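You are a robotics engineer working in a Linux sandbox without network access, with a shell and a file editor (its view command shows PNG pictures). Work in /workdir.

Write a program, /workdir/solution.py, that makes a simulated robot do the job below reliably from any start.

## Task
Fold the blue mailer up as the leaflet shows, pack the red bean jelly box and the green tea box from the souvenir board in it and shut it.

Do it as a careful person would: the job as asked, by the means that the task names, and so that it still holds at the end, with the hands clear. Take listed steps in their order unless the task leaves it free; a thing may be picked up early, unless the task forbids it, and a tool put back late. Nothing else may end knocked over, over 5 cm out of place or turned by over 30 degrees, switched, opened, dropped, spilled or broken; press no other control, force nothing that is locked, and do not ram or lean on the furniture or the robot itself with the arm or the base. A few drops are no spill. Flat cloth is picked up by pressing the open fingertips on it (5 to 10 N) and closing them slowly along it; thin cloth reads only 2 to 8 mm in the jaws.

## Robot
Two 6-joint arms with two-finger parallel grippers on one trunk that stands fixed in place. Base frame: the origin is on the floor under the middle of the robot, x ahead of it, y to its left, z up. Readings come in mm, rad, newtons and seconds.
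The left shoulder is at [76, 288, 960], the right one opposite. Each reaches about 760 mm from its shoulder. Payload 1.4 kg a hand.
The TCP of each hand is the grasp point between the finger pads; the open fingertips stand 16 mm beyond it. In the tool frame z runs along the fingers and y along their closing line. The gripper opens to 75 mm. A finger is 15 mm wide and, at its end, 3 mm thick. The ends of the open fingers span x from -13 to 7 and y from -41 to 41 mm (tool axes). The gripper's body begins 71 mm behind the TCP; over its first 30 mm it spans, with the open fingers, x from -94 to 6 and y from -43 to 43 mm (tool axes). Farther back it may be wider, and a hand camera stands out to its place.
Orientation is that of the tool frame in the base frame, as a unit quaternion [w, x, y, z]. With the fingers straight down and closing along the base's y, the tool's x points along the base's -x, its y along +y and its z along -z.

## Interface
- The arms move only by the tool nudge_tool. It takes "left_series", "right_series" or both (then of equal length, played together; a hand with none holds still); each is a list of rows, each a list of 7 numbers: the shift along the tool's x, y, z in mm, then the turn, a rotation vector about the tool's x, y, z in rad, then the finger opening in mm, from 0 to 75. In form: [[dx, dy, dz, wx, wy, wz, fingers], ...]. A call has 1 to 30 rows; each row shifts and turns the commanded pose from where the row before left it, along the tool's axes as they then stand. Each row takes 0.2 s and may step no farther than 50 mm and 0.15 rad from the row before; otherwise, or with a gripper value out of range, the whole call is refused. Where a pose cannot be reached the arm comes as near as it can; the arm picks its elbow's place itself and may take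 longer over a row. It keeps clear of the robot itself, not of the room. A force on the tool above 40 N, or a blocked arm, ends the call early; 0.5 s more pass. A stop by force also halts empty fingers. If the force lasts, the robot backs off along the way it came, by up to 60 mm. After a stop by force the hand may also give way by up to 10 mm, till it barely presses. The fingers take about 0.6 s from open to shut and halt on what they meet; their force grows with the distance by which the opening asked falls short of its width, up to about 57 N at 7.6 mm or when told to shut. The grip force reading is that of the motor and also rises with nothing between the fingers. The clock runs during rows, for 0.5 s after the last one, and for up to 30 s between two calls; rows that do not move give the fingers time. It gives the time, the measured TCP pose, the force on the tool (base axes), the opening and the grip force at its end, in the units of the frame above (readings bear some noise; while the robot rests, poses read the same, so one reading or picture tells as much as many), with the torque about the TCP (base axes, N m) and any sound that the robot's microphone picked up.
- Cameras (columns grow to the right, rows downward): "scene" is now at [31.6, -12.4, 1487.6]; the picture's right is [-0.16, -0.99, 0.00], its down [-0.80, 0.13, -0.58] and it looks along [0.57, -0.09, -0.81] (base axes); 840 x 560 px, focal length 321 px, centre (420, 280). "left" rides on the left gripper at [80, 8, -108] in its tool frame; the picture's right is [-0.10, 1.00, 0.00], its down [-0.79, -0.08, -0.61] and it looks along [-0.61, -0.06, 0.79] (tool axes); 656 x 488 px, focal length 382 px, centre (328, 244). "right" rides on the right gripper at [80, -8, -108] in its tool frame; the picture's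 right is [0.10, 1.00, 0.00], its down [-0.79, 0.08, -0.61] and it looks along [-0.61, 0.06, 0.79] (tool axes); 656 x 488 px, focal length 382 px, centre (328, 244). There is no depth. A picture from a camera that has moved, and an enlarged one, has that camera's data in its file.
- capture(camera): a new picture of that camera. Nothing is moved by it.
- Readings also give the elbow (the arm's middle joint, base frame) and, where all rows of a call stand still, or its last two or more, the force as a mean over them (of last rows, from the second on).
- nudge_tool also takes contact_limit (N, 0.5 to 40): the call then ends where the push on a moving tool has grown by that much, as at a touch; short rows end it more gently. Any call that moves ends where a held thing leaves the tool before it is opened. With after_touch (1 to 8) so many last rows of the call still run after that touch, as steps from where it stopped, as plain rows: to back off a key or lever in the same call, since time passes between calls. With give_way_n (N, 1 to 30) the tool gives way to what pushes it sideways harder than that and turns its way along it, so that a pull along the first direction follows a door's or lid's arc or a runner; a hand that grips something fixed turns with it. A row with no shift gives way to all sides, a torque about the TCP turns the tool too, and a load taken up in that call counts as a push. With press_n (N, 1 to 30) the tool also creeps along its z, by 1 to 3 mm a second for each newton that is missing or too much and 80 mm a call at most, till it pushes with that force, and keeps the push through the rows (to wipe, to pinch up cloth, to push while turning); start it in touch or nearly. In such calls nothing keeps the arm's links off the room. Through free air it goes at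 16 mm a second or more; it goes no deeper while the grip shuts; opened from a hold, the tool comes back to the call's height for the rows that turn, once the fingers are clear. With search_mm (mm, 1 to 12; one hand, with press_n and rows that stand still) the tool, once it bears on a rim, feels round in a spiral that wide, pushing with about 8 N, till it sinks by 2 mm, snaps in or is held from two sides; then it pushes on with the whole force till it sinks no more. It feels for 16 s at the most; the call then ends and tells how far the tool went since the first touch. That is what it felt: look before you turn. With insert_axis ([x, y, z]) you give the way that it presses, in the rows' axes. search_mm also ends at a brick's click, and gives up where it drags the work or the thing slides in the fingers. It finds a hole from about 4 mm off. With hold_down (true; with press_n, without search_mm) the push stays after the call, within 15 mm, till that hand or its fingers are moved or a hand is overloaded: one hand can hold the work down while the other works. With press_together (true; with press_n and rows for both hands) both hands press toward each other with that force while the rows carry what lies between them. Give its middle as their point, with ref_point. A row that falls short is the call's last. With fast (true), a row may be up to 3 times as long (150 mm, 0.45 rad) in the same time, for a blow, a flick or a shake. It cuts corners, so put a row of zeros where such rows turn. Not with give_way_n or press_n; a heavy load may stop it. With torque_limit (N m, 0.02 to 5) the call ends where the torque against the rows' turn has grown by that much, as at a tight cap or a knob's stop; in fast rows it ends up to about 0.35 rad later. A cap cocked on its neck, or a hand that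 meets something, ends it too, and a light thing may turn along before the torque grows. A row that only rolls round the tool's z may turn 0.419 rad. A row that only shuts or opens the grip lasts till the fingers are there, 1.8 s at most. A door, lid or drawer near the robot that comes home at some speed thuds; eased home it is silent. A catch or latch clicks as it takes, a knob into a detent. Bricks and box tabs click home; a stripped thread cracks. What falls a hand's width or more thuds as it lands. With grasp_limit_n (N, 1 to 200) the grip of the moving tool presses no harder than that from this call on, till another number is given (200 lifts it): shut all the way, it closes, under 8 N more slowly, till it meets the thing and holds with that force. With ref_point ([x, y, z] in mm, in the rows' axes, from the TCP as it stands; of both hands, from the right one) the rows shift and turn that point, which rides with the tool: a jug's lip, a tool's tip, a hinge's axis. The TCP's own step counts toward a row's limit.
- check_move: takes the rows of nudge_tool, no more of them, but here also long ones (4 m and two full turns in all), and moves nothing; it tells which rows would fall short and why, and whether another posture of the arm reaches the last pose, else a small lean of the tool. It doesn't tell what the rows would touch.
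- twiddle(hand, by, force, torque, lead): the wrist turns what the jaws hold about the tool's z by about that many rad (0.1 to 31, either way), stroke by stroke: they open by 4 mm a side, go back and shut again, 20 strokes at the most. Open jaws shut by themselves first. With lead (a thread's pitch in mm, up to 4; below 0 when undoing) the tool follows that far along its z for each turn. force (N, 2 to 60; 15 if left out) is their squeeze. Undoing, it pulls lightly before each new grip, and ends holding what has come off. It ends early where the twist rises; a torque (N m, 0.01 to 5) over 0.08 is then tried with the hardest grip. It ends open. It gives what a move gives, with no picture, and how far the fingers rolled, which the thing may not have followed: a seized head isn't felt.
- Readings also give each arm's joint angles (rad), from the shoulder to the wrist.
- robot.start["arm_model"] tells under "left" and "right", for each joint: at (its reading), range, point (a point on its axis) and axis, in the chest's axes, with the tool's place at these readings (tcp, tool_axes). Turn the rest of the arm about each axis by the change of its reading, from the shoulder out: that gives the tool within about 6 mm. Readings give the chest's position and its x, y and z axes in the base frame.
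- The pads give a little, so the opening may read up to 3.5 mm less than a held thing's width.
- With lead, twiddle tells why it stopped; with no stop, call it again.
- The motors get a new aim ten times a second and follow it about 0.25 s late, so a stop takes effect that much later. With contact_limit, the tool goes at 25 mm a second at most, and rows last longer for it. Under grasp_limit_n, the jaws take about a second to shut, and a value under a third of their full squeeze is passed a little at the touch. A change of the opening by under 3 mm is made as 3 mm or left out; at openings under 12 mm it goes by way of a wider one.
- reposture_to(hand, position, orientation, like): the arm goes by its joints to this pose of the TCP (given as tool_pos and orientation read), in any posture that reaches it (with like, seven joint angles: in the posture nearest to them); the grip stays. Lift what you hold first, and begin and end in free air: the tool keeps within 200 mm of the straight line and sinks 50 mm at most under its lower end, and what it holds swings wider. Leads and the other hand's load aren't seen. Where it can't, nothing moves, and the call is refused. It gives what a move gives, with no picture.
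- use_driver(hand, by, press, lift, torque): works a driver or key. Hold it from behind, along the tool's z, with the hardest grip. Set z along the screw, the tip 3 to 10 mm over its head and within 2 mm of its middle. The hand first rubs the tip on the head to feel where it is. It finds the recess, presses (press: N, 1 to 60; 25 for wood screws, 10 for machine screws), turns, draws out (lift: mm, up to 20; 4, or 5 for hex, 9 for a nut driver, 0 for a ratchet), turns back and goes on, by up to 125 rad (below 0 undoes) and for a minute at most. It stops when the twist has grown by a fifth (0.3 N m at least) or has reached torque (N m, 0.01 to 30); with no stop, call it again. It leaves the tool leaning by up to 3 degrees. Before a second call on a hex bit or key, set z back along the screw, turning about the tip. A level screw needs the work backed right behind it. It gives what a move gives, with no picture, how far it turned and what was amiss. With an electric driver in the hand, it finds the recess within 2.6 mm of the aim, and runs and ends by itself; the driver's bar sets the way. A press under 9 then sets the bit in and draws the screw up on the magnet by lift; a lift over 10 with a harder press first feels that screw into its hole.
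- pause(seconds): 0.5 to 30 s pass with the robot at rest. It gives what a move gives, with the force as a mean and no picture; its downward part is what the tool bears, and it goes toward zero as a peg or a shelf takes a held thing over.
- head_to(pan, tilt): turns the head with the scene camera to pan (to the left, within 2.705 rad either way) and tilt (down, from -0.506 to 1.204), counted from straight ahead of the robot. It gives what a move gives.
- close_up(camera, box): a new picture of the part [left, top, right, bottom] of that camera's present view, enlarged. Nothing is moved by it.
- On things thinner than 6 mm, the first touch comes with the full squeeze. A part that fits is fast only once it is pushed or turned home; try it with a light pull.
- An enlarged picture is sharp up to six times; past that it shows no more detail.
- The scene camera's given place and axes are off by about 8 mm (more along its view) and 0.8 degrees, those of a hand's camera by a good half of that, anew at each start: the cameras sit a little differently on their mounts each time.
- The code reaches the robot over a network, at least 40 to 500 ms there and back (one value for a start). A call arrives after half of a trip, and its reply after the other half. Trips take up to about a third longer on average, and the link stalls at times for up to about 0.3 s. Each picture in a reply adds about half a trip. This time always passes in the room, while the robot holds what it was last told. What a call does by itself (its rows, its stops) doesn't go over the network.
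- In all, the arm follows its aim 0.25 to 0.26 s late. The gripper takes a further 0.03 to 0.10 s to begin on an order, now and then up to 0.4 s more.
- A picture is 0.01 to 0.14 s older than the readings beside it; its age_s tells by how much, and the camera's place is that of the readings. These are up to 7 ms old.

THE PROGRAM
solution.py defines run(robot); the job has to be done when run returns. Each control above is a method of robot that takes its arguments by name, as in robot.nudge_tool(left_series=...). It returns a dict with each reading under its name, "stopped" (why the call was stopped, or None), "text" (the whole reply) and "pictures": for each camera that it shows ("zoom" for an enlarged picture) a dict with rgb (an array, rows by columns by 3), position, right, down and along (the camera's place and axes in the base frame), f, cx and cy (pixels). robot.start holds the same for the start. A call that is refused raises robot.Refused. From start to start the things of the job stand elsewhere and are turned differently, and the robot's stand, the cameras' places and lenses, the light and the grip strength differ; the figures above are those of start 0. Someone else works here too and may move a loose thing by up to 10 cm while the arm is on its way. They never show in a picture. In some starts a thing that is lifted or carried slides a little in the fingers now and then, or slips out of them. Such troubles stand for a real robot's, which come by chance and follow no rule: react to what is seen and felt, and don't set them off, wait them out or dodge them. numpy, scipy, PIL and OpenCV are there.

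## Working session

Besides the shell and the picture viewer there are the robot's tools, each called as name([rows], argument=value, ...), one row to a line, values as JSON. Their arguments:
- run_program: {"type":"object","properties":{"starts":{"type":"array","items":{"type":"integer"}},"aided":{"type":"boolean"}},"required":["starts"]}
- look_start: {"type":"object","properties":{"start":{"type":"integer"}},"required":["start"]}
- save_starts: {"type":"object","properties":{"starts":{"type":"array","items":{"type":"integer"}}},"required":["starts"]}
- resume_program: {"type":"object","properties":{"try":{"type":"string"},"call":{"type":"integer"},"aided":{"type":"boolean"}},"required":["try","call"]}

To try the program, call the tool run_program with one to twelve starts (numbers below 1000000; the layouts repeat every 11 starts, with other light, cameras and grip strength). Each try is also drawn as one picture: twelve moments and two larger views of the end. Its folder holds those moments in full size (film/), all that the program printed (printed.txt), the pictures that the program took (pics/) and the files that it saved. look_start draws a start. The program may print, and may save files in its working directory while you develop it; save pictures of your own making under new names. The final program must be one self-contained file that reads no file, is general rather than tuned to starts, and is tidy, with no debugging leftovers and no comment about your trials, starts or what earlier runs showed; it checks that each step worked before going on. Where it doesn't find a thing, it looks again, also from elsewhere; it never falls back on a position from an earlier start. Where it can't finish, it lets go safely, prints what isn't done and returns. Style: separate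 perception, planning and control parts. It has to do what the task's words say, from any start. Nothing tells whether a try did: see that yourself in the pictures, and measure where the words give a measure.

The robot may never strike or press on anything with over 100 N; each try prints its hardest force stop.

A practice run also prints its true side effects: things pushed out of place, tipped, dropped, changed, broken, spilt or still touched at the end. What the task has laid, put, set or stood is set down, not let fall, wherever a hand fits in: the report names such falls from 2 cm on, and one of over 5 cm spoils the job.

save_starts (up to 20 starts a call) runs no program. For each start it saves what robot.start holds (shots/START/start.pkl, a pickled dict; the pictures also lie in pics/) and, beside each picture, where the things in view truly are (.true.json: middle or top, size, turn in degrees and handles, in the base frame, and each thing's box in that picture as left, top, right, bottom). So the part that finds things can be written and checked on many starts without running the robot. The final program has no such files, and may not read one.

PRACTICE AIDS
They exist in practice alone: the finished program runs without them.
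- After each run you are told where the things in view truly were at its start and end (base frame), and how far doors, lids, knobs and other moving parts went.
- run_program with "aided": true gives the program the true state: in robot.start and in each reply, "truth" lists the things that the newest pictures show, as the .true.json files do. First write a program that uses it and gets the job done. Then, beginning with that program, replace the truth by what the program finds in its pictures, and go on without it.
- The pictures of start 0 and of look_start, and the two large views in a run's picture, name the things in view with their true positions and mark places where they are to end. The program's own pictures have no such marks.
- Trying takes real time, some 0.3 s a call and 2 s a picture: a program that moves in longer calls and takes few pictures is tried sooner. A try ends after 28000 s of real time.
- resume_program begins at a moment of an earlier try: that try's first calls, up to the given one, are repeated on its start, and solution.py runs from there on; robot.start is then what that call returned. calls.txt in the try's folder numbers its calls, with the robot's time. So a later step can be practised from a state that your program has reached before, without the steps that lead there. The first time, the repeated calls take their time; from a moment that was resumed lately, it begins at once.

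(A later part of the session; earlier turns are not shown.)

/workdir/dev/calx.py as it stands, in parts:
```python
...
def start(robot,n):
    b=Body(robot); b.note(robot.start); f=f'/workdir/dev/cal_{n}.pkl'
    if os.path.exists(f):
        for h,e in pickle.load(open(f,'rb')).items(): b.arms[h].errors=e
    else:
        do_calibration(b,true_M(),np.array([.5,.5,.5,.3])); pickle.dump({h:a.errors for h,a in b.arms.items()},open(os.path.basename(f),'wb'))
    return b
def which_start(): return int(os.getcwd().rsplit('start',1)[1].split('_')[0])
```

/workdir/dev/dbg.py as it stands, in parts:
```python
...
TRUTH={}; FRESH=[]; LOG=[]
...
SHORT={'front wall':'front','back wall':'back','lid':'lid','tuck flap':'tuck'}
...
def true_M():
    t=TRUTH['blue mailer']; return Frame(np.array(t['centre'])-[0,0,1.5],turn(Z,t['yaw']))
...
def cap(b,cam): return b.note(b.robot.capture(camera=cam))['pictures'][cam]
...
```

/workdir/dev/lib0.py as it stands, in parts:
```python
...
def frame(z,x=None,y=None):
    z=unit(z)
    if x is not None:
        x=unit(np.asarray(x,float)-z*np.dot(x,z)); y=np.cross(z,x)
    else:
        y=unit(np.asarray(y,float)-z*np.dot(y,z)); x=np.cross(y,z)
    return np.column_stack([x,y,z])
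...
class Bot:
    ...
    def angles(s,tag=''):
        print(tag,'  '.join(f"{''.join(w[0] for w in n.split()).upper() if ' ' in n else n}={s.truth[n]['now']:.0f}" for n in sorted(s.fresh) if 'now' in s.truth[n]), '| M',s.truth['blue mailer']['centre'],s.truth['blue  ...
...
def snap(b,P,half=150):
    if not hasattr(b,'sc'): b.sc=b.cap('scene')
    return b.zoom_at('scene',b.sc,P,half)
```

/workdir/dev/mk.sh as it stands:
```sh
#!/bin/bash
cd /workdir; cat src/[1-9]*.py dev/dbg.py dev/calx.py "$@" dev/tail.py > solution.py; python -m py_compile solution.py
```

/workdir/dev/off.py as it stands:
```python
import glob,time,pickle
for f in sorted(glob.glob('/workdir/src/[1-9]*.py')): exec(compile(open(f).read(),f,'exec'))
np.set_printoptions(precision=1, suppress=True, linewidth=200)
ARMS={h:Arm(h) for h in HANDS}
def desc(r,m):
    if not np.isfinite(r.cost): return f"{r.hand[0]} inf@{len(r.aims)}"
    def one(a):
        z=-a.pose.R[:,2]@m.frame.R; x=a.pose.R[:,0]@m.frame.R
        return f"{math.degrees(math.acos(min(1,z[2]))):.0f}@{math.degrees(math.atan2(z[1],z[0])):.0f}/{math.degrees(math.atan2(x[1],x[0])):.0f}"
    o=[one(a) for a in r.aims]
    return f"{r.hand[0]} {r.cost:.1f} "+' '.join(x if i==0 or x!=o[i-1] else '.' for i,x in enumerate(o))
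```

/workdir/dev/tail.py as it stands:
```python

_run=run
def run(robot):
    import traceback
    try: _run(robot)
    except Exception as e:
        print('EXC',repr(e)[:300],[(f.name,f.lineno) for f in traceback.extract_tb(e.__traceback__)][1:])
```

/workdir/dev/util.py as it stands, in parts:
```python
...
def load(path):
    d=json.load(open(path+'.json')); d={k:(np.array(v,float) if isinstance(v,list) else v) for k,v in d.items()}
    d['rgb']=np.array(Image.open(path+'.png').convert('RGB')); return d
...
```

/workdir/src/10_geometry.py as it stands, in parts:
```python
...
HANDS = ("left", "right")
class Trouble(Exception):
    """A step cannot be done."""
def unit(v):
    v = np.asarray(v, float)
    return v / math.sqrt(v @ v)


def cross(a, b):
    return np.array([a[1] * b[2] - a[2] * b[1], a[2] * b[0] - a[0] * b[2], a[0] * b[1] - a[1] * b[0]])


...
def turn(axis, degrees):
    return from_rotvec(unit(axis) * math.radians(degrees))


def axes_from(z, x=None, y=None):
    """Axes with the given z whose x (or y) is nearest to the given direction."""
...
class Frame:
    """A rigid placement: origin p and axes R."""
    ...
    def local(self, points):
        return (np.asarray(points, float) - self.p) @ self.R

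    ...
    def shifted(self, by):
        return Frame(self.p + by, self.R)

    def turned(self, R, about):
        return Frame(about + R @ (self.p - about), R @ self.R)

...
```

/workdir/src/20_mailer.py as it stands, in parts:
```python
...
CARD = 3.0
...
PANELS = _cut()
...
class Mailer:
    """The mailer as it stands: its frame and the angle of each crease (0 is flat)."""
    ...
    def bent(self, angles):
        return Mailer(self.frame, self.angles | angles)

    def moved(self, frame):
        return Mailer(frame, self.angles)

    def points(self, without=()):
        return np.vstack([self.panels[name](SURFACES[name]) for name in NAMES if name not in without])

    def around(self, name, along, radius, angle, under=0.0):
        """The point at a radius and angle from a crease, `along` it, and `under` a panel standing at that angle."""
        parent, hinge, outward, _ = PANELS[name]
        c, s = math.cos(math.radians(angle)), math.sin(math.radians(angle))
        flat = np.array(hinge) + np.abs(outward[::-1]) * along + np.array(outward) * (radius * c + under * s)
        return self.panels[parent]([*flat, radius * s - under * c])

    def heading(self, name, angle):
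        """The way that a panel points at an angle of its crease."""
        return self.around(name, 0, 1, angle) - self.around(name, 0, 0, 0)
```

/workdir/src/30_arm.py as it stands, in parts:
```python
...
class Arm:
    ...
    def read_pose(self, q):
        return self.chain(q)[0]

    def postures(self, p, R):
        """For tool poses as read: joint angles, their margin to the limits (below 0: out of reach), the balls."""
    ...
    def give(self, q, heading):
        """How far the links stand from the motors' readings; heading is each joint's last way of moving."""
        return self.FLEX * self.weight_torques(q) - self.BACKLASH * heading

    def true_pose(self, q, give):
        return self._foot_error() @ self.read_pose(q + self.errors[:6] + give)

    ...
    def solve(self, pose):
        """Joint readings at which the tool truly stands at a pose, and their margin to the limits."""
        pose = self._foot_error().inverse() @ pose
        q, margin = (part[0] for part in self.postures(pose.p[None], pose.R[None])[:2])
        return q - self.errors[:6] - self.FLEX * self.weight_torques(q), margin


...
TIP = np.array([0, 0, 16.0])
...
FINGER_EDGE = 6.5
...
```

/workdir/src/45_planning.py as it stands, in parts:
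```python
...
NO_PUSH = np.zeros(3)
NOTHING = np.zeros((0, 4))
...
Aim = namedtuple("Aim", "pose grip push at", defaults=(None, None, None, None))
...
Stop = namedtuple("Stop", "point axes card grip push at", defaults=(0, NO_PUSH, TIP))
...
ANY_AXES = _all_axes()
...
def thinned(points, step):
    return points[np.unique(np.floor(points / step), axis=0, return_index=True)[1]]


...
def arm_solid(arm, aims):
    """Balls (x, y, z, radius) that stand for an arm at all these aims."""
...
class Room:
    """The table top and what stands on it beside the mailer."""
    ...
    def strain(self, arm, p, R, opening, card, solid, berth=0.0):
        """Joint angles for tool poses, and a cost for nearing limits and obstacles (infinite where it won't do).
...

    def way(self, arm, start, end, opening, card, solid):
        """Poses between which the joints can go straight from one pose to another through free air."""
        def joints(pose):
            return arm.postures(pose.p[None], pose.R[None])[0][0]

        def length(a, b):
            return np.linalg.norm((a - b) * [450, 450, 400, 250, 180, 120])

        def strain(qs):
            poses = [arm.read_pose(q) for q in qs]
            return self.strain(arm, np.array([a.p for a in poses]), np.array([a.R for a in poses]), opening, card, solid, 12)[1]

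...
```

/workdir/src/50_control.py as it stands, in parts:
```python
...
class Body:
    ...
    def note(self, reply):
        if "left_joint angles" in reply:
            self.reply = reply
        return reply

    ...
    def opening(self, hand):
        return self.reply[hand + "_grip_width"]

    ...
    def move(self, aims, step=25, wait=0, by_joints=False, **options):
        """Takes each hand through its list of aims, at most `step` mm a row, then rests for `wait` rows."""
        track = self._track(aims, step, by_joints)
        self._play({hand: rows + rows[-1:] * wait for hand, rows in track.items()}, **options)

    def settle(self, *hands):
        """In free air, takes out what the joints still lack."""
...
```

```bash
cd /workdir && cat > src/60_hands.py <<'E'


BALL = np.array([0, 0, 12.0])        # middle of the shut fingertips, which poke like a ball of about 4 mm radius
OTHER = dict(zip(HANDS, HANDS[::-1]))


class Hands:
    """Takes the hands to and from their work round what is in the way."""

    def __init__(self, body, room):
        self.body, self.room = body, room

    def solid(self, hand):
        """The other arm as it stands."""
        drive = self.body.drives[OTHER[hand]]
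        return arm_solid(drive.arm, [Aim(drive.pose, drive.grip)])

    def travel(self, hand, pose, grip, mailer):
        drive = self.body.drives[hand]
        way = self.room.way(drive.arm, drive.pose, pose, min(grip, drive.grip), mailer.points(), self.solid(hand))
        first = drive.arm.true_pose((drive.q + drive.arm.solve(way[0])[0]) / 2, drive.arm.give(drive.q, 0))
        self.body.move({hand: [Aim(first, None, NO_PUSH)] + [Aim(pose, grip) for pose in way]}, step=35, by_joints=True)

    def standoff(self, hand, pose, grip, mailer):
        return self.room.standoff(self.body.arms[hand], pose, grip, mailer.points(), self.solid(hand))

    def reach(self, hand, aim, mailer, exactly=False):
        """Comes to an aim; the last bit is straight and slow."""
        off = self.standoff(hand, aim.pose, aim.grip, mailer)
        self.travel(hand, off, aim.grip, mailer)
        if exactly:
            self.body.move({hand: [Aim(aim.pose.shifted(8 * unit(off.p - aim.pose.p)))]}, step=12)
            self.body.settle(hand)
        self.body.move({hand: [aim._replace(push=NO_PUSH), aim]}, step=4 if exactly else 10)

    def leave(self, hand, mailer):
        drive = self.body.drives[hand]
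        self.body.move({hand: [Aim(None, None, NO_PUSH), Aim(self.standoff(hand, drive.pose, drive.grip, mailer))]}, step=12)

    def park(self, hand, mailer):
        arm = self.body.arms[hand]
        pose = arm.read_pose(np.array([0.7 * arm.side, 0.1, 1.7, 1.2, 0, 0]))
        if np.linalg.norm(self.body.drives[hand].pose.p - pose.p) > 10:
            self.travel(hand, pose, self.body.drives[hand].grip, mailer)
E
python3 - <<'E'
s=open('/workdir/src/45_planning.py').read()
s=s.replace('''    def way(self''','''    def standoff(self, arm, pose, opening, card, solid):
        """A pose in free air from which a straight move leads to this one."""
        back = -pose.R[:, 2]
        ways = [unit(a * back + b * Z + side) for a, b in ((1, 0), (1, 1), (0, 1), (0.2, 0.2))
                for side in [NO_PUSH] + [turn(Z, k * 45) @ X * 0.6 for k in range(8)]]
        shifts = np.array([way * length for length in (30, 50, 75) for way in ways])
        R = np.repeat(pose.R[None], len(shifts), 0)
        cost = np.arange(len(shifts)) / 50
        for share, berth in ((0.2, 0), (0.4, 0), (0.6, 0), (0.8, 0), (1, 16)):
            cost += np.minimum(self.strain(arm, pose.p + shifts * share, R, opening, card, solid, berth)[1], 20 + 2 * berth)
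        cost += 1000 * (arm.postures(pose.p + shifts, R)[1] < 0.04)
        return pose.shifted(shifts[np.argmin(cost)])

    def way(self''').rstrip()+'\n\n\n'
open('/workdir/src/45_planning.py','w').write(s)
E
cat > src/70_job.py <<'E'


# ---------------------------------------------------------------------------
# The job
# ---------------------------------------------------------------------------
def cheapest(plans, what):
    """Of alternatives that each are a tuple of routes, the one that costs least."""
    best = min(plans, key=lambda routes: sum(route.cost for route in routes), default=None)
    if best is None or not all(math.isfinite(route.cost) for route in best):
        raise Trouble("no way was found to " + what)
    return best


class Job:
    def __init__(self, body, mailer):
        self.body, self.mailer = body, mailer
        self.room = Room(mailer.frame.p[2])
        self.hands = Hands(body, self.room)

    def route(self, hand, stops, extra=0.0, solid=NOTHING):
        route = self.room.route(self.body.arms[hand], stops, solid)
        return route._replace(cost=route.cost + extra)

    def with_holder(self, route, stops, spots, until=None, press=15):
        """Adds the other hand, pressing on one of the spots, to a route."""
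        if not math.isfinite(route.cost):
            return route, route
        solid = arm_solid(self.body.arms[route.hand], route.aims[:until])
        card = thinned(np.vstack([stop.card for stop in stops[:until]]), 8)
        holds = [self.route(OTHER[route.hand], [Stop(self.mailer.frame([*spot, CARD + 4]), ANY_AXES, card, 0, -Z * press, BALL)],
                            k, solid) for k, spot in enumerate(spots)]
        return route, min(holds, key=lambda hold: hold.cost)

    def clear(self):
        for hand in HANDS:
            self.hands.park(hand, self.mailer)

    def prise(self, name, places, top):
        """Raises a flat panel: one fingertip presses beside the crease, the other takes the edge, and the hand rolls."""
        m, inset, press = self.mailer, 8, 22
        out = m.heading(name, 0)

        def plan(hand, along, width, flip, lean):
            grip = width + inset
            at = TIP - Y * flip * (grip / 2 + 1.5) + X * FINGER_EDGE * np.sign(lean)
            point = m.around(name, along, -inset - 1.5, 0, -CARD / 2)
            axes = axes_from(-Z, y=out * flip) @ turn(Y, -lean)
            rolls = [-3, 4, *np.linspace(12, top, 6)]
            stops = [Stop(point, (turn(cross(out, Z), roll) @ axes)[None], m.points(without=[name]), grip, -Z * press, at)
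                     for roll in rolls]
            for count in range(len(stops), 5, -1):
                route = self.route(hand, stops[:count], abs(lean) / 4 + 3 * (len(stops) - count))
                if math.isfinite(route.cost):
                    break
            return route,

        (route,) = cheapest([plan(hand, along, width, flip, lean) for hand in HANDS for along, width in places
                             for flip in SIDES for lean in (0, 12, -12, 24, -24)], "raise the " + name)
        hand, first = route.hand, route.aims[0]
        outer = first.pose(first.at * [1, -1, 1])
        tipped = first.pose.turned(turn(cross(out, Z), -3), outer)
        light = Aim(tipped.shifted(out * 4), first.grip, -Z * 2, first.at * [1, -1, 1])
        self.hands.reach(hand, light, m, exactly=True)
        self.mark("down", hand, name)
        aims = [aim._replace(pose=aim.pose.shifted(-out * 2)) for aim in route.aims]
        self.body.move({hand: [Aim(tipped.shifted(-out * 2), None, -Z * 2 - out * 2), aims[0]._replace(push=-Z * 2), aims[0]]}, step=3)
        self.mark("slid", hand, name)
        shut = first.grip - inset
        self.body.move({hand: [Aim(None, shut)]}, wait=2, grasp_limit_n=6)
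        self.mark("grip", hand, name)
        for aim in aims[1:]:
            self.body.move({hand: [aim._replace(grip=shut)]}, step=8)
            self.mark("roll", hand, name)
        last = self.body.drives[hand].pose
        self.body.move({hand: [Aim(last, 75, NO_PUSH), Aim(last.shifted(Z * 5 - last.R[:, 2] * 10))]}, step=8, grasp_limit_n=200)
        self.mailer = m.bent({name: top * 0.45})
        self.hands.leave(hand, self.mailer)
        self.look()

    def poke_stops(self, name, path):
        """Stops from rows of: place along the crease, radius, the panel's angle, how far under the panel."""
        m = self.mailer
        return [Stop(m.around(name, along, radius, angle, under), ANY_AXES, m.bent({name: angle}).points(), at=BALL)
                for along, radius, angle, under in path]

    def fold_back(self, top):
        m = self.mailer
        now = m.angles["back"]
        low = min(18, 72 * math.tan(math.radians(now)) - 7)
        stops = self.poke_stops("back", [(-150, 75, now, low), (-112, 72, now, low), (-92, 65, 40, 22), (-76, 58, 60, 14),
                                         (-72, 55, 80, 8), (-70, 55, 100, 6), (-60, 55, 122, 6), (-55, 55, 140, 6),
                                         (-55, 55, 155, 6), (-55, 55, top, 6),
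                                         (-55, 55, 140, 6), (-55, 55, 115, 6), (-55, 55, 90, 6), (-70, 55, 80, 15),
                                         (-150, 55, 80, 20)])
        route, hold = cheapest([self.with_holder(self.route("left", stops), stops, [(40, -20), (60, -20), (20, -30)], 7)],
                               "fold the back wall")
        self.hands.reach(hold.hand, hold.aims[0], m)
        self.hands.reach(route.hand, route.aims[0], m)
        for k, aim in enumerate(route.aims[1:], 1):
            if k == 7:
                self.hands.leave(hold.hand, m.bent({"back": 125}))
                self.hands.park(hold.hand, m.bent({"back": 125}))
                self.mark("left alone", route.hand, "back")
            self.body.move({route.hand: [aim]}, step=12)
            self.mark(k, route.hand, "back")
        self.mailer = m.bent({"back": 85})
        self.hands.leave(route.hand, self.mailer)
        self.look()
E
cat >> dev/calx.py <<'E'
import types
class Counted:
    def __init__(s,robot,n=0): s._r=robot; s.n=n; s.start=robot.start; s.Refused=robot.Refused
    def __getattr__(s,k):
        f=getattr(s._r,k)
        def g(**kw):
            s.n+=1; r=f(**kw); snd=[f"{a}:{v}" for a,v in r.items() if 'sound' in a or 'heard' in a]
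            if snd: print('  SOUND',s.n,snd)
            return r
        return g
def _mod():
    m=types.ModuleType(__name__); m.__dict__.update(globals()); sys.modules[__name__]=m
def truth_mailer():
    M=true_M(); t=TRUTH['blue mailer']
    A=[(SHORT[n],TRUTH[n]) for n in FRESH if n in SHORT and PANELS[SHORT[n]].parent=='floor']
    if len(A)>1:
        a=np.array([PANELS[n].hinge for n,_ in A]+[(0,0)]); w=np.array([p['pivot'][:2] for _,p in A]+[t['centre'][:2]])
        za=(a-a.mean(0))@[1,1j]; zw=(w-w.mean(0))@[1,1j]; R=turn(Z,np.degrees(np.angle((zw*za.conj()).sum())))
        M=Frame([*(w.mean(0)-R[:2,:2]@a.mean(0)),M.p[2]],R)
    return Mailer(M,{SHORT[n]:TRUTH[n]['now'] for n in TRUTH if n in SHORT})
LAST={}
def state(tag,extra='',full=False):
    t=TRUTH['blue mailer']; now={SHORT[n]:TRUTH[n]['now'] for n in FRESH if n in SHORT}
    now.update(x=t['centre'][0],y=t['centre'][1],yaw=t['yaw'],tilt=t.get('tilt',0))
    ch={k:v for k,v in now.items() if abs(v-(0 if full else LAST.get(k,0)))>1.4}; LAST.update(ch)
    print(tag,extra,' '.join(f"{k}={v:.0f}" for k,v in sorted(ch.items())))
def _mark(self,tag,hand=None,name=None,pic=False):
    b=self.body; seen=set()
    for c in ([hand] if hand else [])+['scene']:
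        if c=='scene' and any(SHORT.get(n)==name for n in seen) and not pic: break
        snap(b,self.mailer.frame([0,0,60]),190) if c=='scene' and pic else cap(b,c); seen|=set(FRESH)
    FRESH[:]=seen
    state(tag,f"[{self.mailer.frame.local(b.pose(hand)(TIP))} g{b.opening(hand):.0f}/{b.reply[hand+'_grasp_force']:.0f}]" if hand else '')
Job.mark=_mark
def _look(self):
    self.clear(); cap(self.body,'scene'); z=self.mailer.frame.p[2]; m=truth_mailer(); m.frame.p[2]=z; self.mailer=m.moved(m.frame); state('LOOK',full=True)
Job.look=_look
def checkpoint(job,tag):
    _mod(); r=job.body.robot; job.body.robot=None; job.body.reply={k:v for k,v in job.body.reply.items() if k!='pictures'}
    pickle.dump((job,r.n,TRUTH),open(f'ck_{tag}.pkl','wb')); job.body.robot=r; print('CK',tag,r.n)
def resume(robot,run,tag):
    import glob
    _mod(); job,n,T=pickle.load(open(glob.glob(f'/workdir/runs/{run}*/ck_{tag}.pkl')[0],'rb')); TRUTH.update(T); job.body.robot=Counted(robot,n); return job
def begin(robot):
    b=start(Counted(robot),which_start()); M=true_M(); job=Job(b,Mailer(M))
    b.note(b.robot.head_to(pan=math.atan2(M.p[1],M.p[0]),tilt=1.05))
    b.move({h:[Aim(b.drives[h].pose.shifted(Z*10))] for h in HANDS}); job.look(); return job
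E
cat > dev/e13.py <<'E'
def run(robot):
    job=begin(robot)
    job.prise('front',[(-60,65.5),(-30,65.5),(30,65.5)],45)
    job.prise('back',[(-106,62.3)],60); checkpoint(job,'prised')
    if job.mailer.angles['back']>12: job.fold_back(165); checkpoint(job,'back')
E
dev/mk.sh dev/e13.py
```

```text
(no output)
```

run_program(starts=[1], aided=true)

```text
start 1: the program ran to its end; ended at 86 s after 61 calls; force stops 0; side effects: none; picture: runs/026_start1/film.png
truly, at the start (base frame, mm): blue mailer middle [415.0, 178.0, 748.0], turned -67.0 degrees; red bean jelly box middle [588.0, -74.0, 762.0], turned -170.0 degrees; blue mailer inside top [418.0, 179.0, 749.0], turned -67.0 degrees; green tea box middle [604.0, -161.0, 762.0], turned -170.0 degrees; blue mailer left front ear middle [289.0, 249.0, 748.0], turned to -0.0 degrees (shut 90.0, open 0.0); blue mailer left outer wall middle [365.0, 294.0, 748.0], turned to -0.0 degrees (shut 90.0, open 0.0); blue mailer front wall middle [333.0, 143.0, 748.0], turned to 0.0 degrees (shut 90.0, open 0.0); blue mailer left wall top middle [351.0, 326.0, 748.0], turned to 0.0 degrees (shut 90.0, open 0.0); blue mailer left inner wall middle [337.0, 359.0, 748.0], turned to 0.0 degrees (shut 90.0, open 0.0); blue mailer left back ear middle [450.0, 318.0, 748.0], turned to 0.0 degrees (shut 90.0, open 0.0); blue mailer back wall middle [497.0, 213.0, 748.0], turned to -0.0 degrees (shut 90.0, open 0.0); blue mailer right front ear middle [380.0, 38.0, 748.0], turned to -0.0 degrees (shut 90.0, open 0.0); blue mailer right outer wall middle [465.0, 62.0, 748.0], turned to -0.0 degrees (shut 90.0, open 0.0); blue mailer left lid wing middle [535.0, 345.0, 748.0], turned to 0.0 degrees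 (shut 90.0, open 0.0); blue mailer right back ear middle [541.0, 107.0, 748.0], turned to 0.0 degrees (shut 90.0, open 0.0); blue mailer right wall top middle [479.0, 29.0, 748.0], turned to 0.0 degrees (shut 90.0, open 0.0)
truly, at the end (base frame, mm): blue mailer middle [412.0, 179.0, 748.0], turned -66.0 degrees; red bean jelly box middle [588.0, -74.0, 762.0], turned -170.0 degrees; blue mailer inside top [416.0, 180.0, 750.0], turned -66.0 degrees; green tea box middle [604.0, -161.0, 762.0], turned -170.0 degrees; blue mailer left inner wall middle [333.0, 359.0, 748.0], turned to -0.0 degrees (shut 90.0, open 0.0); blue mailer left wall top middle [347.0, 327.0, 748.0], turned to 0.1 degrees (shut 90.0, open 0.0); blue mailer left outer wall middle [361.0, 294.0, 748.0], turned to -0.0 degrees (shut 90.0, open 0.0); blue mailer left front ear middle [286.0, 248.0, 751.0], turned to 0.0 degrees (shut 90.0, open 0.0); blue mailer left back ear middle [446.0, 319.0, 748.0], turned to 0.5 degrees (shut 90.0, open 0.0); blue mailer left lid wing middle [531.0, 347.0, 748.0], turned to -0.0 degrees (shut 90.0, open 0.0); blue mailer front wall middle [331.0, 143.0, 751.0], turned to 5.6 degrees (shut 90.0, open 0.0); blue mailer back wall middle [494.0, 215.0, 748.0], turned to 0.3 degrees (shut 90.0, open 0.0); blue mailer lid middle [574.0, 250.0, 748.0], turned to -0.5 degrees (shut 90.0, open 0.0)
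truly, parts that move: blue mailer left front ear turns from 90 (shut) to 0 (open) degrees: -0 at the start, -0 to -0 on the way, 0 at the end; blue mailer left outer wall turns from 90 (shut) to 0 (open) degrees: -0 at the start, -0 to -0 on the way, -0 at the end; blue mailer front wall turns from 90 (shut) to 0 (open) degrees: 0 at the start, 0 to 22.8 on the way, 5.6 at the end; blue mailer left wall top turns from 90 (shut) to 0 (open) degrees: 0 at the start, 0 to 0.1 on the way, 0.1 at the end; blue mailer left inner wall turns from 90 (shut) to 0 (open) degrees: 0 at the start, 0 to 0 on the way, -0 at the end; blue mailer left back ear turns from 90 (shut) to 0 (open) degrees: 0 at the start, 0 to 2.7 on the way, 0.5 at the end; blue mailer back wall turns from 90 (shut) to 0 (open) degrees: -0 at the start, -0 to 6.9 on the way, 0.3 at the end; blue mailer right front ear turns from 90 (shut) to 0 (open) degrees: -0 at the start, -0 to -0 on the way, 0 at the end
LOOK  x=415 y=178 yaw=-67
down [[-61.3 -90.2  -0.1] g75/0] 
slid [[-57.7 -87.6  -1.8] g75/0] 
grip [[-57.9 -87.3  -1.7] g74/9] 
roll [[-58.  -86.8   2.5] g70/9] front=6
roll [[-58.6 -85.7   7.7] g70/6] front=16
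roll [[-58.6 -84.4  11.9] g69/4] front=23
roll [[-58.9 -81.7  15.3] g66/0] front=6
roll [[-58.4 -79.6  19.1] g66/0] 
roll [[-59.3 -76.9  21.8] g66/0] 
roll [[-59.2 -73.7  25. ] g66/0] 
LOOK  front=6 x=414 y=178 yaw=-67
down [[-104.9   86.6    2.6] g70/0] 
slid [[-105.8   84.8   -1.7] g70/0] 
grip [[-105.5   84.6   -1.6] g68/10] 
roll [[-105.5   84.4    2.3] g68/8] back=7 bearL=3
roll [[-106.5   80.7    7. ] g63/0] back=0 bearL=0
roll [[-106.6   78.7   12.6] g63/0] 
roll [[-106.8   75.7   17.3] g62/0] 
roll [[-105.5   70.6   21.2] g62/0] 
roll [[-106.3   66.2   24.7] g62/0] 
roll [[-106.4   61.3   27.9] g62/0] 
LOOK  front=6 x=412 y=179 yaw=-66
CK prised 61
```

```bash
cd /workdir && cat > dev/e14.py <<'E'
def run(robot):
    job=begin(robot); b=job.body; ims=[]
    def mark(tag,hand=None,name=None):
        if tag=='down' or len(ims)>=12: return
        _mark(job,tag,hand,name); T=b.pose(hand); g=b.opening(hand); at=b.drives[hand].at
        for s in (-1,1): ims.append(cv2.resize(snap(b,T([0,s*np.sign(at[1])*g/2,14]),11,hand)['rgb'],(360,270)))
    job.mark=mark
    job.prise('back',[(-106,62.3)],60)
    cv2.imwrite('z.png',(255*(np.vstack([np.hstack(ims[i:i+4]) for i in range(0,12,4)])[...,::-1]/255.)**.7).astype(np.uint8))
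E
dev/mk.sh dev/e14.py; sed -i 's/rolls = \[-3, 4, \*np.linspace(12, top, 6)\]/rolls = [-3, 2, 5, 8, 11, 14, 20, 40]/' solution.py
```

```text
(no output)
```

run_program(starts=[1], aided=true)

```text
start 1: the program ran to its end; ended at 50 s after 53 calls; force stops 0; side effects: none; picture: runs/027_start1/film.png
truly, at the start (base frame, mm): blue mailer middle [415.0, 178.0, 748.0], turned -67.0 degrees; red bean jelly box middle [588.0, -74.0, 762.0], turned -170.0 degrees; blue mailer inside top [418.0, 179.0, 749.0], turned -67.0 degrees; green tea box middle [604.0, -161.0, 762.0], turned -170.0 degrees; blue mailer left front ear middle [289.0, 249.0, 748.0], turned to -0.0 degrees (shut 90.0, open 0.0); blue mailer left outer wall middle [365.0, 294.0, 748.0], turned to -0.0 degrees (shut 90.0, open 0.0); blue mailer front wall middle [333.0, 143.0, 748.0], turned to 0.0 degrees (shut 90.0, open 0.0); blue mailer left wall top middle [351.0, 326.0, 748.0], turned to 0.0 degrees (shut 90.0, open 0.0); blue mailer left inner wall middle [337.0, 359.0, 748.0], turned to 0.0 degrees (shut 90.0, open 0.0); blue mailer left back ear middle [450.0, 318.0, 748.0], turned to 0.0 degrees (shut 90.0, open 0.0); blue mailer back wall middle [497.0, 213.0, 748.0], turned to -0.0 degrees (shut 90.0, open 0.0); blue mailer right front ear middle [380.0, 38.0, 748.0], turned to -0.0 degrees (shut 90.0, open 0.0); blue mailer right outer wall middle [465.0, 62.0, 748.0], turned to -0.0 degrees (shut 90.0, open 0.0); blue mailer left lid wing middle [535.0, 345.0, 748.0], turned to 0.0 degrees (shut 90.0, open 0.0); blue mailer right back ear middle [541.0, 107.0, 748.0], turned to 0.0 degrees (shut 90.0, open 0.0); blue mailer right wall top middle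 [479.0, 29.0, 748.0], turned to 0.0 degrees (shut 90.0, open 0.0)
truly, at the end (base frame, mm): blue mailer middle [413.0, 177.0, 748.0], turned -66.0 degrees; red bean jelly box middle [588.0, -74.0, 762.0], turned -170.0 degrees; blue mailer inside top [417.0, 179.0, 749.0], turned -66.0 degrees; green tea box middle [604.0, -161.0, 762.0], turned -170.0 degrees; blue mailer left inner wall middle [334.0, 358.0, 748.0], turned to -0.0 degrees (shut 90.0, open 0.0); blue mailer left wall top middle [348.0, 325.0, 748.0], turned to 0.0 degrees (shut 90.0, open 0.0); blue mailer left outer wall middle [362.0, 293.0, 748.0], turned to 0.0 degrees (shut 90.0, open 0.0); blue mailer left back ear middle [447.0, 318.0, 749.0], turned to 1.0 degrees (shut 90.0, open 0.0); blue mailer left front ear middle [287.0, 247.0, 748.0], turned to 0.0 degrees (shut 90.0, open 0.0); blue mailer left lid wing middle [532.0, 345.0, 748.0], turned to -0.0 degrees (shut 90.0, open 0.0); blue mailer back wall middle [495.0, 213.0, 748.0], turned to 0.1 degrees (shut 90.0, open 0.0); blue mailer front wall middle [332.0, 142.0, 748.0], turned to 0.0 degrees (shut 90.0, open 0.0); blue mailer lid middle [575.0, 248.0, 748.0], turned to -0.2 degrees (shut 90.0, open 0.0)
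truly, parts that move: blue mailer left front ear turns from 90 (shut) to 0 (open) degrees: -0 at the start, -0 to -0 on the way, 0 at the end; blue mailer left outer wall turns from 90 (shut) to 0 (open) degrees: -0 at the start, -0 to -0 on the way, 0 at the end; blue mailer front wall turns from 90 (shut) to 0 (open) degrees: 0 at the start, 0 to 0 on the way, 0 at the end; blue mailer left wall top turns from 90 (shut) to 0 (open) degrees: 0 at the start, 0 to 0 on the way, 0 at the end; blue mailer left inner wall turns from 90 (shut) to 0 (open) degrees: 0 at the start, 0 to 0 on the way, -0 at the end; blue mailer left back ear turns from 90 (shut) to 0 (open) degrees: 0 at the start, 0 to 2.6 on the way, 1 at the end; blue mailer back wall turns from 90 (shut) to 0 (open) degrees: -0 at the start, -0 to 4.5 on the way, 0.1 at the end; blue mailer right front ear turns from 90 (shut) to 0 (open) degrees: -0 at the start, -0 to -0 on the way, -0 at the end
LOOK  x=415 y=178 yaw=-67
slid [[-105.7   85.3   -2. ] g70/0] 
grip [[-106.    84.7   -1.6] g68/4] 
roll [[-105.7   84.6    0.6] g65/8] back=4 bearL=3
roll [[-105.4   83.6    2.5] g63/0] back=0 bearL=1
roll [[-105.    83.     4.5] g63/0] 
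roll [[-104.7   82.6    6.3] g63/0] 
LOOK  x=413 y=177 yaw=-66
```

View /workdir/runs/027_start1/z.png

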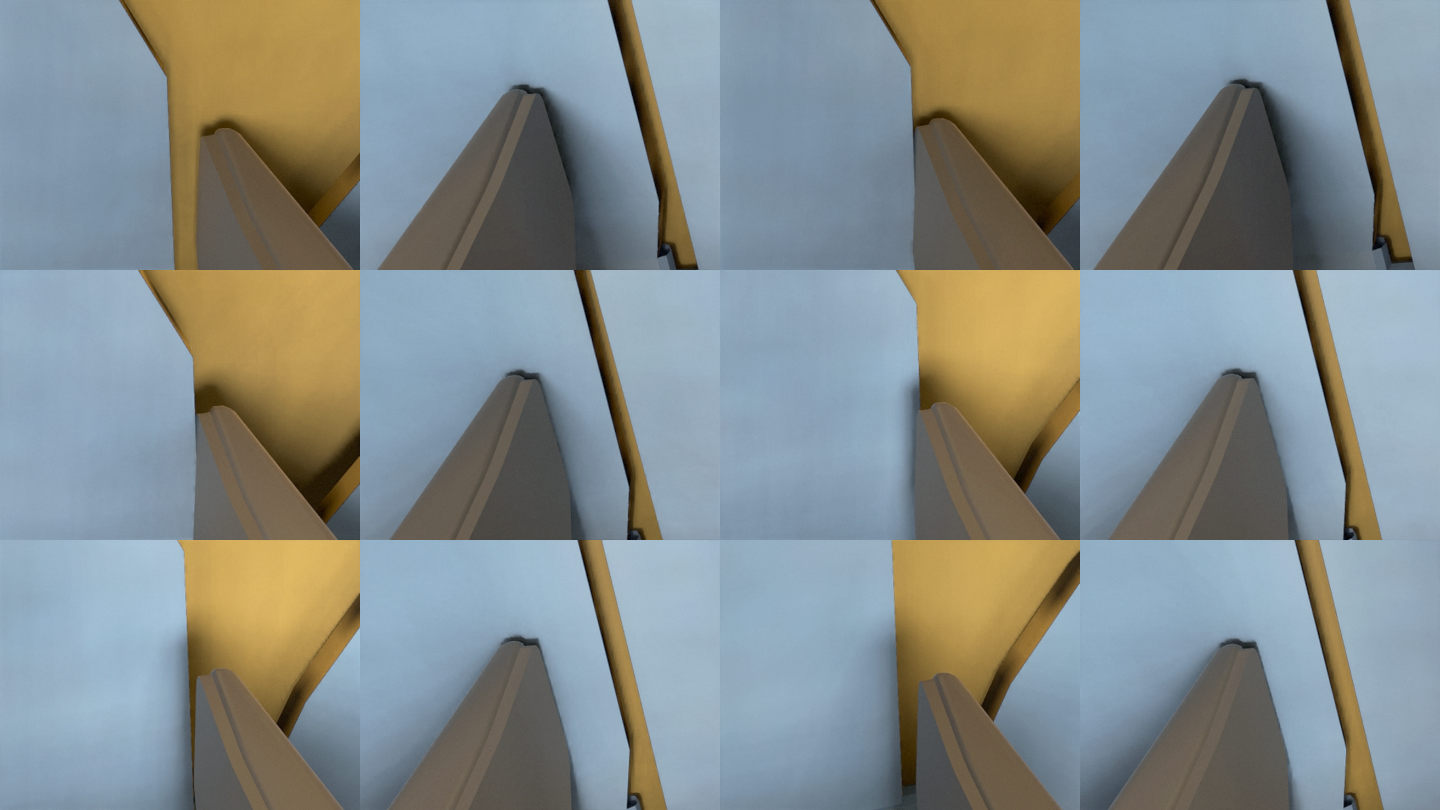

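```bash
cd /workdir && python3 - <<'E'
s=open('src/70_job.py').read()
s=s.replace("m.points(without=[name]), grip, -Z * press, at)","m.points(without=[name]), grip, -Z * press - out * 8, at)")
s=s.replace("aims[0]._replace(push=-Z * 2), aims[0]]}","aims[0]._replace(push=-Z * 2), Aim(None, None, -Z * press), aims[0]]}")
s=s.replace("self.mailer, 8, 22","self.mailer, 8, 24")
s=s.replace("""(-60, 55, 122, 6), (-55, 55, 140, 6),
                                         (-55, 55, 155, 6), (-55, 55, top, 6),""","""(-60, 55, 122, 6), (-55, 55, 145, 6),
                                         (-55, 55, 156, 6), (-55, 55, top, 6),""").replace("[(40, -20), (60, -20), (20, -30)], 7)","[(60, -20), (60, -35), (78, -20), (78, -40)], 8)")
s=s.replace("if k == 7:","if k == 8:").replace('{"back": 125}','{"back": 145}')
open('src/70_job.py','w').write(s)
E
cat > tmp/t.py <<'E'
exec(open('/workdir/dev/off.py').read())
class B: arms=ARMS
for c in ((415,178),(380,150),(420,100),(420,240)):
  for yaw in (-85,-67,-50,-30):
    m=Mailer(Frame([*c,745],turn(Z,yaw)),dict(back=22,front=19,innerL=24,innerR=24)); j=Job(B,m); now=22; low=18
    st=j.poke_stops("back", [(-150, 75, now, low), (-112, 72, now, low), (-92, 65, 40, 22), (-76, 58, 60, 14),(-72, 55, 80, 8), (-70, 55, 100, 6), (-60, 55, 122, 6), (-55, 55, 145, 6),(-55, 55, 156, 6), (-55, 55, 166, 6)])
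    r,h=j.with_holder(j.route('left',st),st,[(60, -20), (60, -35), (78, -20), (78, -40)],8); print(c,yaw,desc(r,m)[:40],desc(h,m))
E
python3 tmp/t.py; dev/mk.sh dev/e13.py
```

```text
(415, 178) -85 l 18.9 20@-113/4 . . 30@-101/3 50@-130/- r inf@0
(415, 178) -67 l 4.6 60@-161/-72 . 70@-177/-89 80@-179/ r inf@0
(415, 178) -50 l 3.6 60@-178/-89 . 70@179/-91 80@164/-1 r inf@0
(415, 178) -30 l 4.4 50@-170/-86 60@-171/-85 70@-176/-8 r inf@0
(380, 150) -85 l 18.9 20@-113/4 . . 30@-101/3 50@-130/- r inf@0
(380, 150) -67 l 3.6 60@-161/-72 . 70@-177/-89 80@-179/ r inf@0
(380, 150) -50 l 3.7 60@-178/-89 . 70@179/-91 80@164/-1 r inf@0
(380, 150) -30 l inf@7 l inf@7
(420, 100) -85 l 19.9 30@-101/-14 . 40@-100/-14 50@-99/ r inf@0
(420, 100) -67 l 2.9 60@-161/-72 . 70@-177/-89 80@-179/ r inf@0
(420, 100) -50 l 2.7 60@-178/-89 . 70@179/-91 80@164/-1 r inf@0
(420, 100) -30 l 9.1 40@-174/-73 50@-170/-73 60@-171/-7 r inf@0
(420, 240) -85 l 19.2 20@-113/4 . . 30@-101/3 50@-130/- r inf@0
(420, 240) -67 l 5.0 60@-161/-72 . 70@-177/-89 80@-179/ r inf@0
(420, 240) -50 l 6.4 60@-178/-89 . 70@179/-91 80@176/-9 r inf@0
(420, 240) -30 l 2.4 60@-171/-85 . 70@-176/-87 80@180/- r inf@0
```

run_program(starts=[1], aided=true)

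```text
start 1: the program ran to its end; ended at 88 s after 61 calls; force stops 0; side effects: none; picture: runs/028_start1/film.png
truly, at the start (base frame, mm): blue mailer middle [415.0, 178.0, 748.0], turned -67.0 degrees; red bean jelly box middle [588.0, -74.0, 762.0], turned -170.0 degrees; blue mailer inside top [418.0, 179.0, 749.0], turned -67.0 degrees; green tea box middle [604.0, -161.0, 762.0], turned -170.0 degrees; blue mailer left front ear middle [289.0, 249.0, 748.0], turned to -0.0 degrees (shut 90.0, open 0.0); blue mailer left outer wall middle [365.0, 294.0, 748.0], turned to -0.0 degrees (shut 90.0, open 0.0); blue mailer front wall middle [333.0, 143.0, 748.0], turned to 0.0 degrees (shut 90.0, open 0.0); blue mailer left wall top middle [351.0, 326.0, 748.0], turned to 0.0 degrees (shut 90.0, open 0.0); blue mailer left inner wall middle [337.0, 359.0, 748.0], turned to 0.0 degrees (shut 90.0, open 0.0); blue mailer left back ear middle [450.0, 318.0, 748.0], turned to 0.0 degrees (shut 90.0, open 0.0); blue mailer back wall middle [497.0, 213.0, 748.0], turned to -0.0 degrees (shut 90.0, open 0.0); blue mailer right front ear middle [380.0, 38.0, 748.0], turned to -0.0 degrees (shut 90.0, open 0.0); blue mailer right outer wall middle [465.0, 62.0, 748.0], turned to -0.0 degrees (shut 90.0, open 0.0); blue mailer left lid wing middle [535.0, 345.0, 748.0], turned to 0.0 degrees (shut 90.0, open 0.0); blue mailer right back ear middle [541.0, 107.0, 748.0], turned to 0.0 degrees (shut 90.0, open 0.0); blue mailer right wall top middle [479.0, 29.0, 748.0], turned to 0.0 degrees (shut 90.0, open 0.0)
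truly, at the end (base frame, mm): blue mailer middle [412.0, 178.0, 750.0], turned -66.0 degrees; red bean jelly box middle [588.0, -74.0, 762.0], turned -170.0 degrees; blue mailer inside top [416.0, 179.0, 751.0], turned -66.0 degrees; green tea box middle [604.0, -161.0, 762.0], turned -170.0 degrees; blue mailer left inner wall middle [333.0, 358.0, 750.0], turned to 0.0 degrees (shut 90.0, open 0.0); blue mailer left wall top middle [347.0, 326.0, 750.0], turned to 0.1 degrees (shut 90.0, open 0.0); blue mailer left outer wall middle [361.0, 293.0, 750.0], turned to 0.0 degrees (shut 90.0, open 0.0); blue mailer left front ear middle [286.0, 248.0, 753.0], turned to 0.1 degrees (shut 90.0, open 0.0); blue mailer left back ear middle [446.0, 318.0, 748.0], turned to -0.0 degrees (shut 90.0, open 0.0); blue mailer left lid wing middle [531.0, 346.0, 748.0], turned to -0.0 degrees (shut 90.0, open 0.0); blue mailer front wall middle [331.0, 142.0, 753.0], turned to 0.1 degrees (shut 90.0, open 0.0); blue mailer back wall middle [494.0, 213.0, 748.0], turned to 1.9 degrees (shut 90.0, open 0.0); blue mailer lid middle [574.0, 248.0, 748.0], turned to 0.2 degrees (shut 90.0, open 0.0)
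truly, parts that move: blue mailer left front ear turns from 90 (shut) to 0 (open) degrees: -0 at the start, -0 to 0.1 on the way, 0.1 at the end; blue mailer left outer wall turns from 90 (shut) to 0 (open) degrees: -0 at the start, -0 to -0 on the way, 0 at the end; blue mailer front wall turns from 90 (shut) to 0 (open) degrees: 0 at the start, 0 to 7.7 on the way, 0.1 at the end; blue mailer left wall top turns from 90 (shut) to 0 (open) degrees: 0 at the start, 0 to 0.1 on the way, 0.1 at the end; blue mailer left inner wall turns from 90 (shut) to 0 (open) degrees: 0 at the start, 0 to 0 on the way, 0 at the end; blue mailer left back ear turns from 90 (shut) to 0 (open) degrees: 0 at the start, 0 to 10.4 on the way, -0 at the end; blue mailer back wall turns from 90 (shut) to 0 (open) degrees: -0 at the start, -0 to 14.9 on the way, 1.9 at the end; blue mailer right front ear turns from 90 (shut) to 0 (open) degrees: -0 at the start, -0 to -0 on the way, 0 at the end
LOOK  x=415 y=178 yaw=-67
down [[-60.8 -88.6   1.1] g75/0] 
slid [[-57.1 -85.4  -1. ] g75/0] 
grip [[-57.2 -86.6  -0.7] g72/18] x=413
roll [[-58.  -85.4   3.4] g72/3] front=8
roll [[-58.  -81.8   8.1] g66/0] front=0
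roll [[-58.7 -80.   11.4] g66/0] 
roll [[-59.1 -78.2  15.1] g66/0] 
roll [[-58.9 -75.7  18.7] g65/0] 
roll [[-58.9 -73.5  21.3] g65/0] 
roll [[-58.9 -70.7  23.9] g65/0] 
LOOK  x=413 y=177 yaw=-67
down [[-105.8   87.9    3. ] g70/0] 
slid [[-108.9   78.3   -3.9] g70/0] 
grip [[-108.2   78.    -4.1] g69/6] 
roll [[-109.2   77.7   -0.1] g69/6] back=7 bearL=3
roll [[-109.    76.1    4.5] g68/3] back=15 bearL=10
roll [[-109.3   70.9    9. ] g62/0] back=2 bearL=-0
roll [[-109.6   67.8   13.4] g62/0] 
roll [[-108.5   64.7   18. ] g61/0] 
roll [[-107.8   61.5   21.9] g61/0] 
roll [[-107.9   57.2   25.6] g61/0] 
LOOK  back=2 tilt=2 x=412 y=178 yaw=-66
CK prised 61
```

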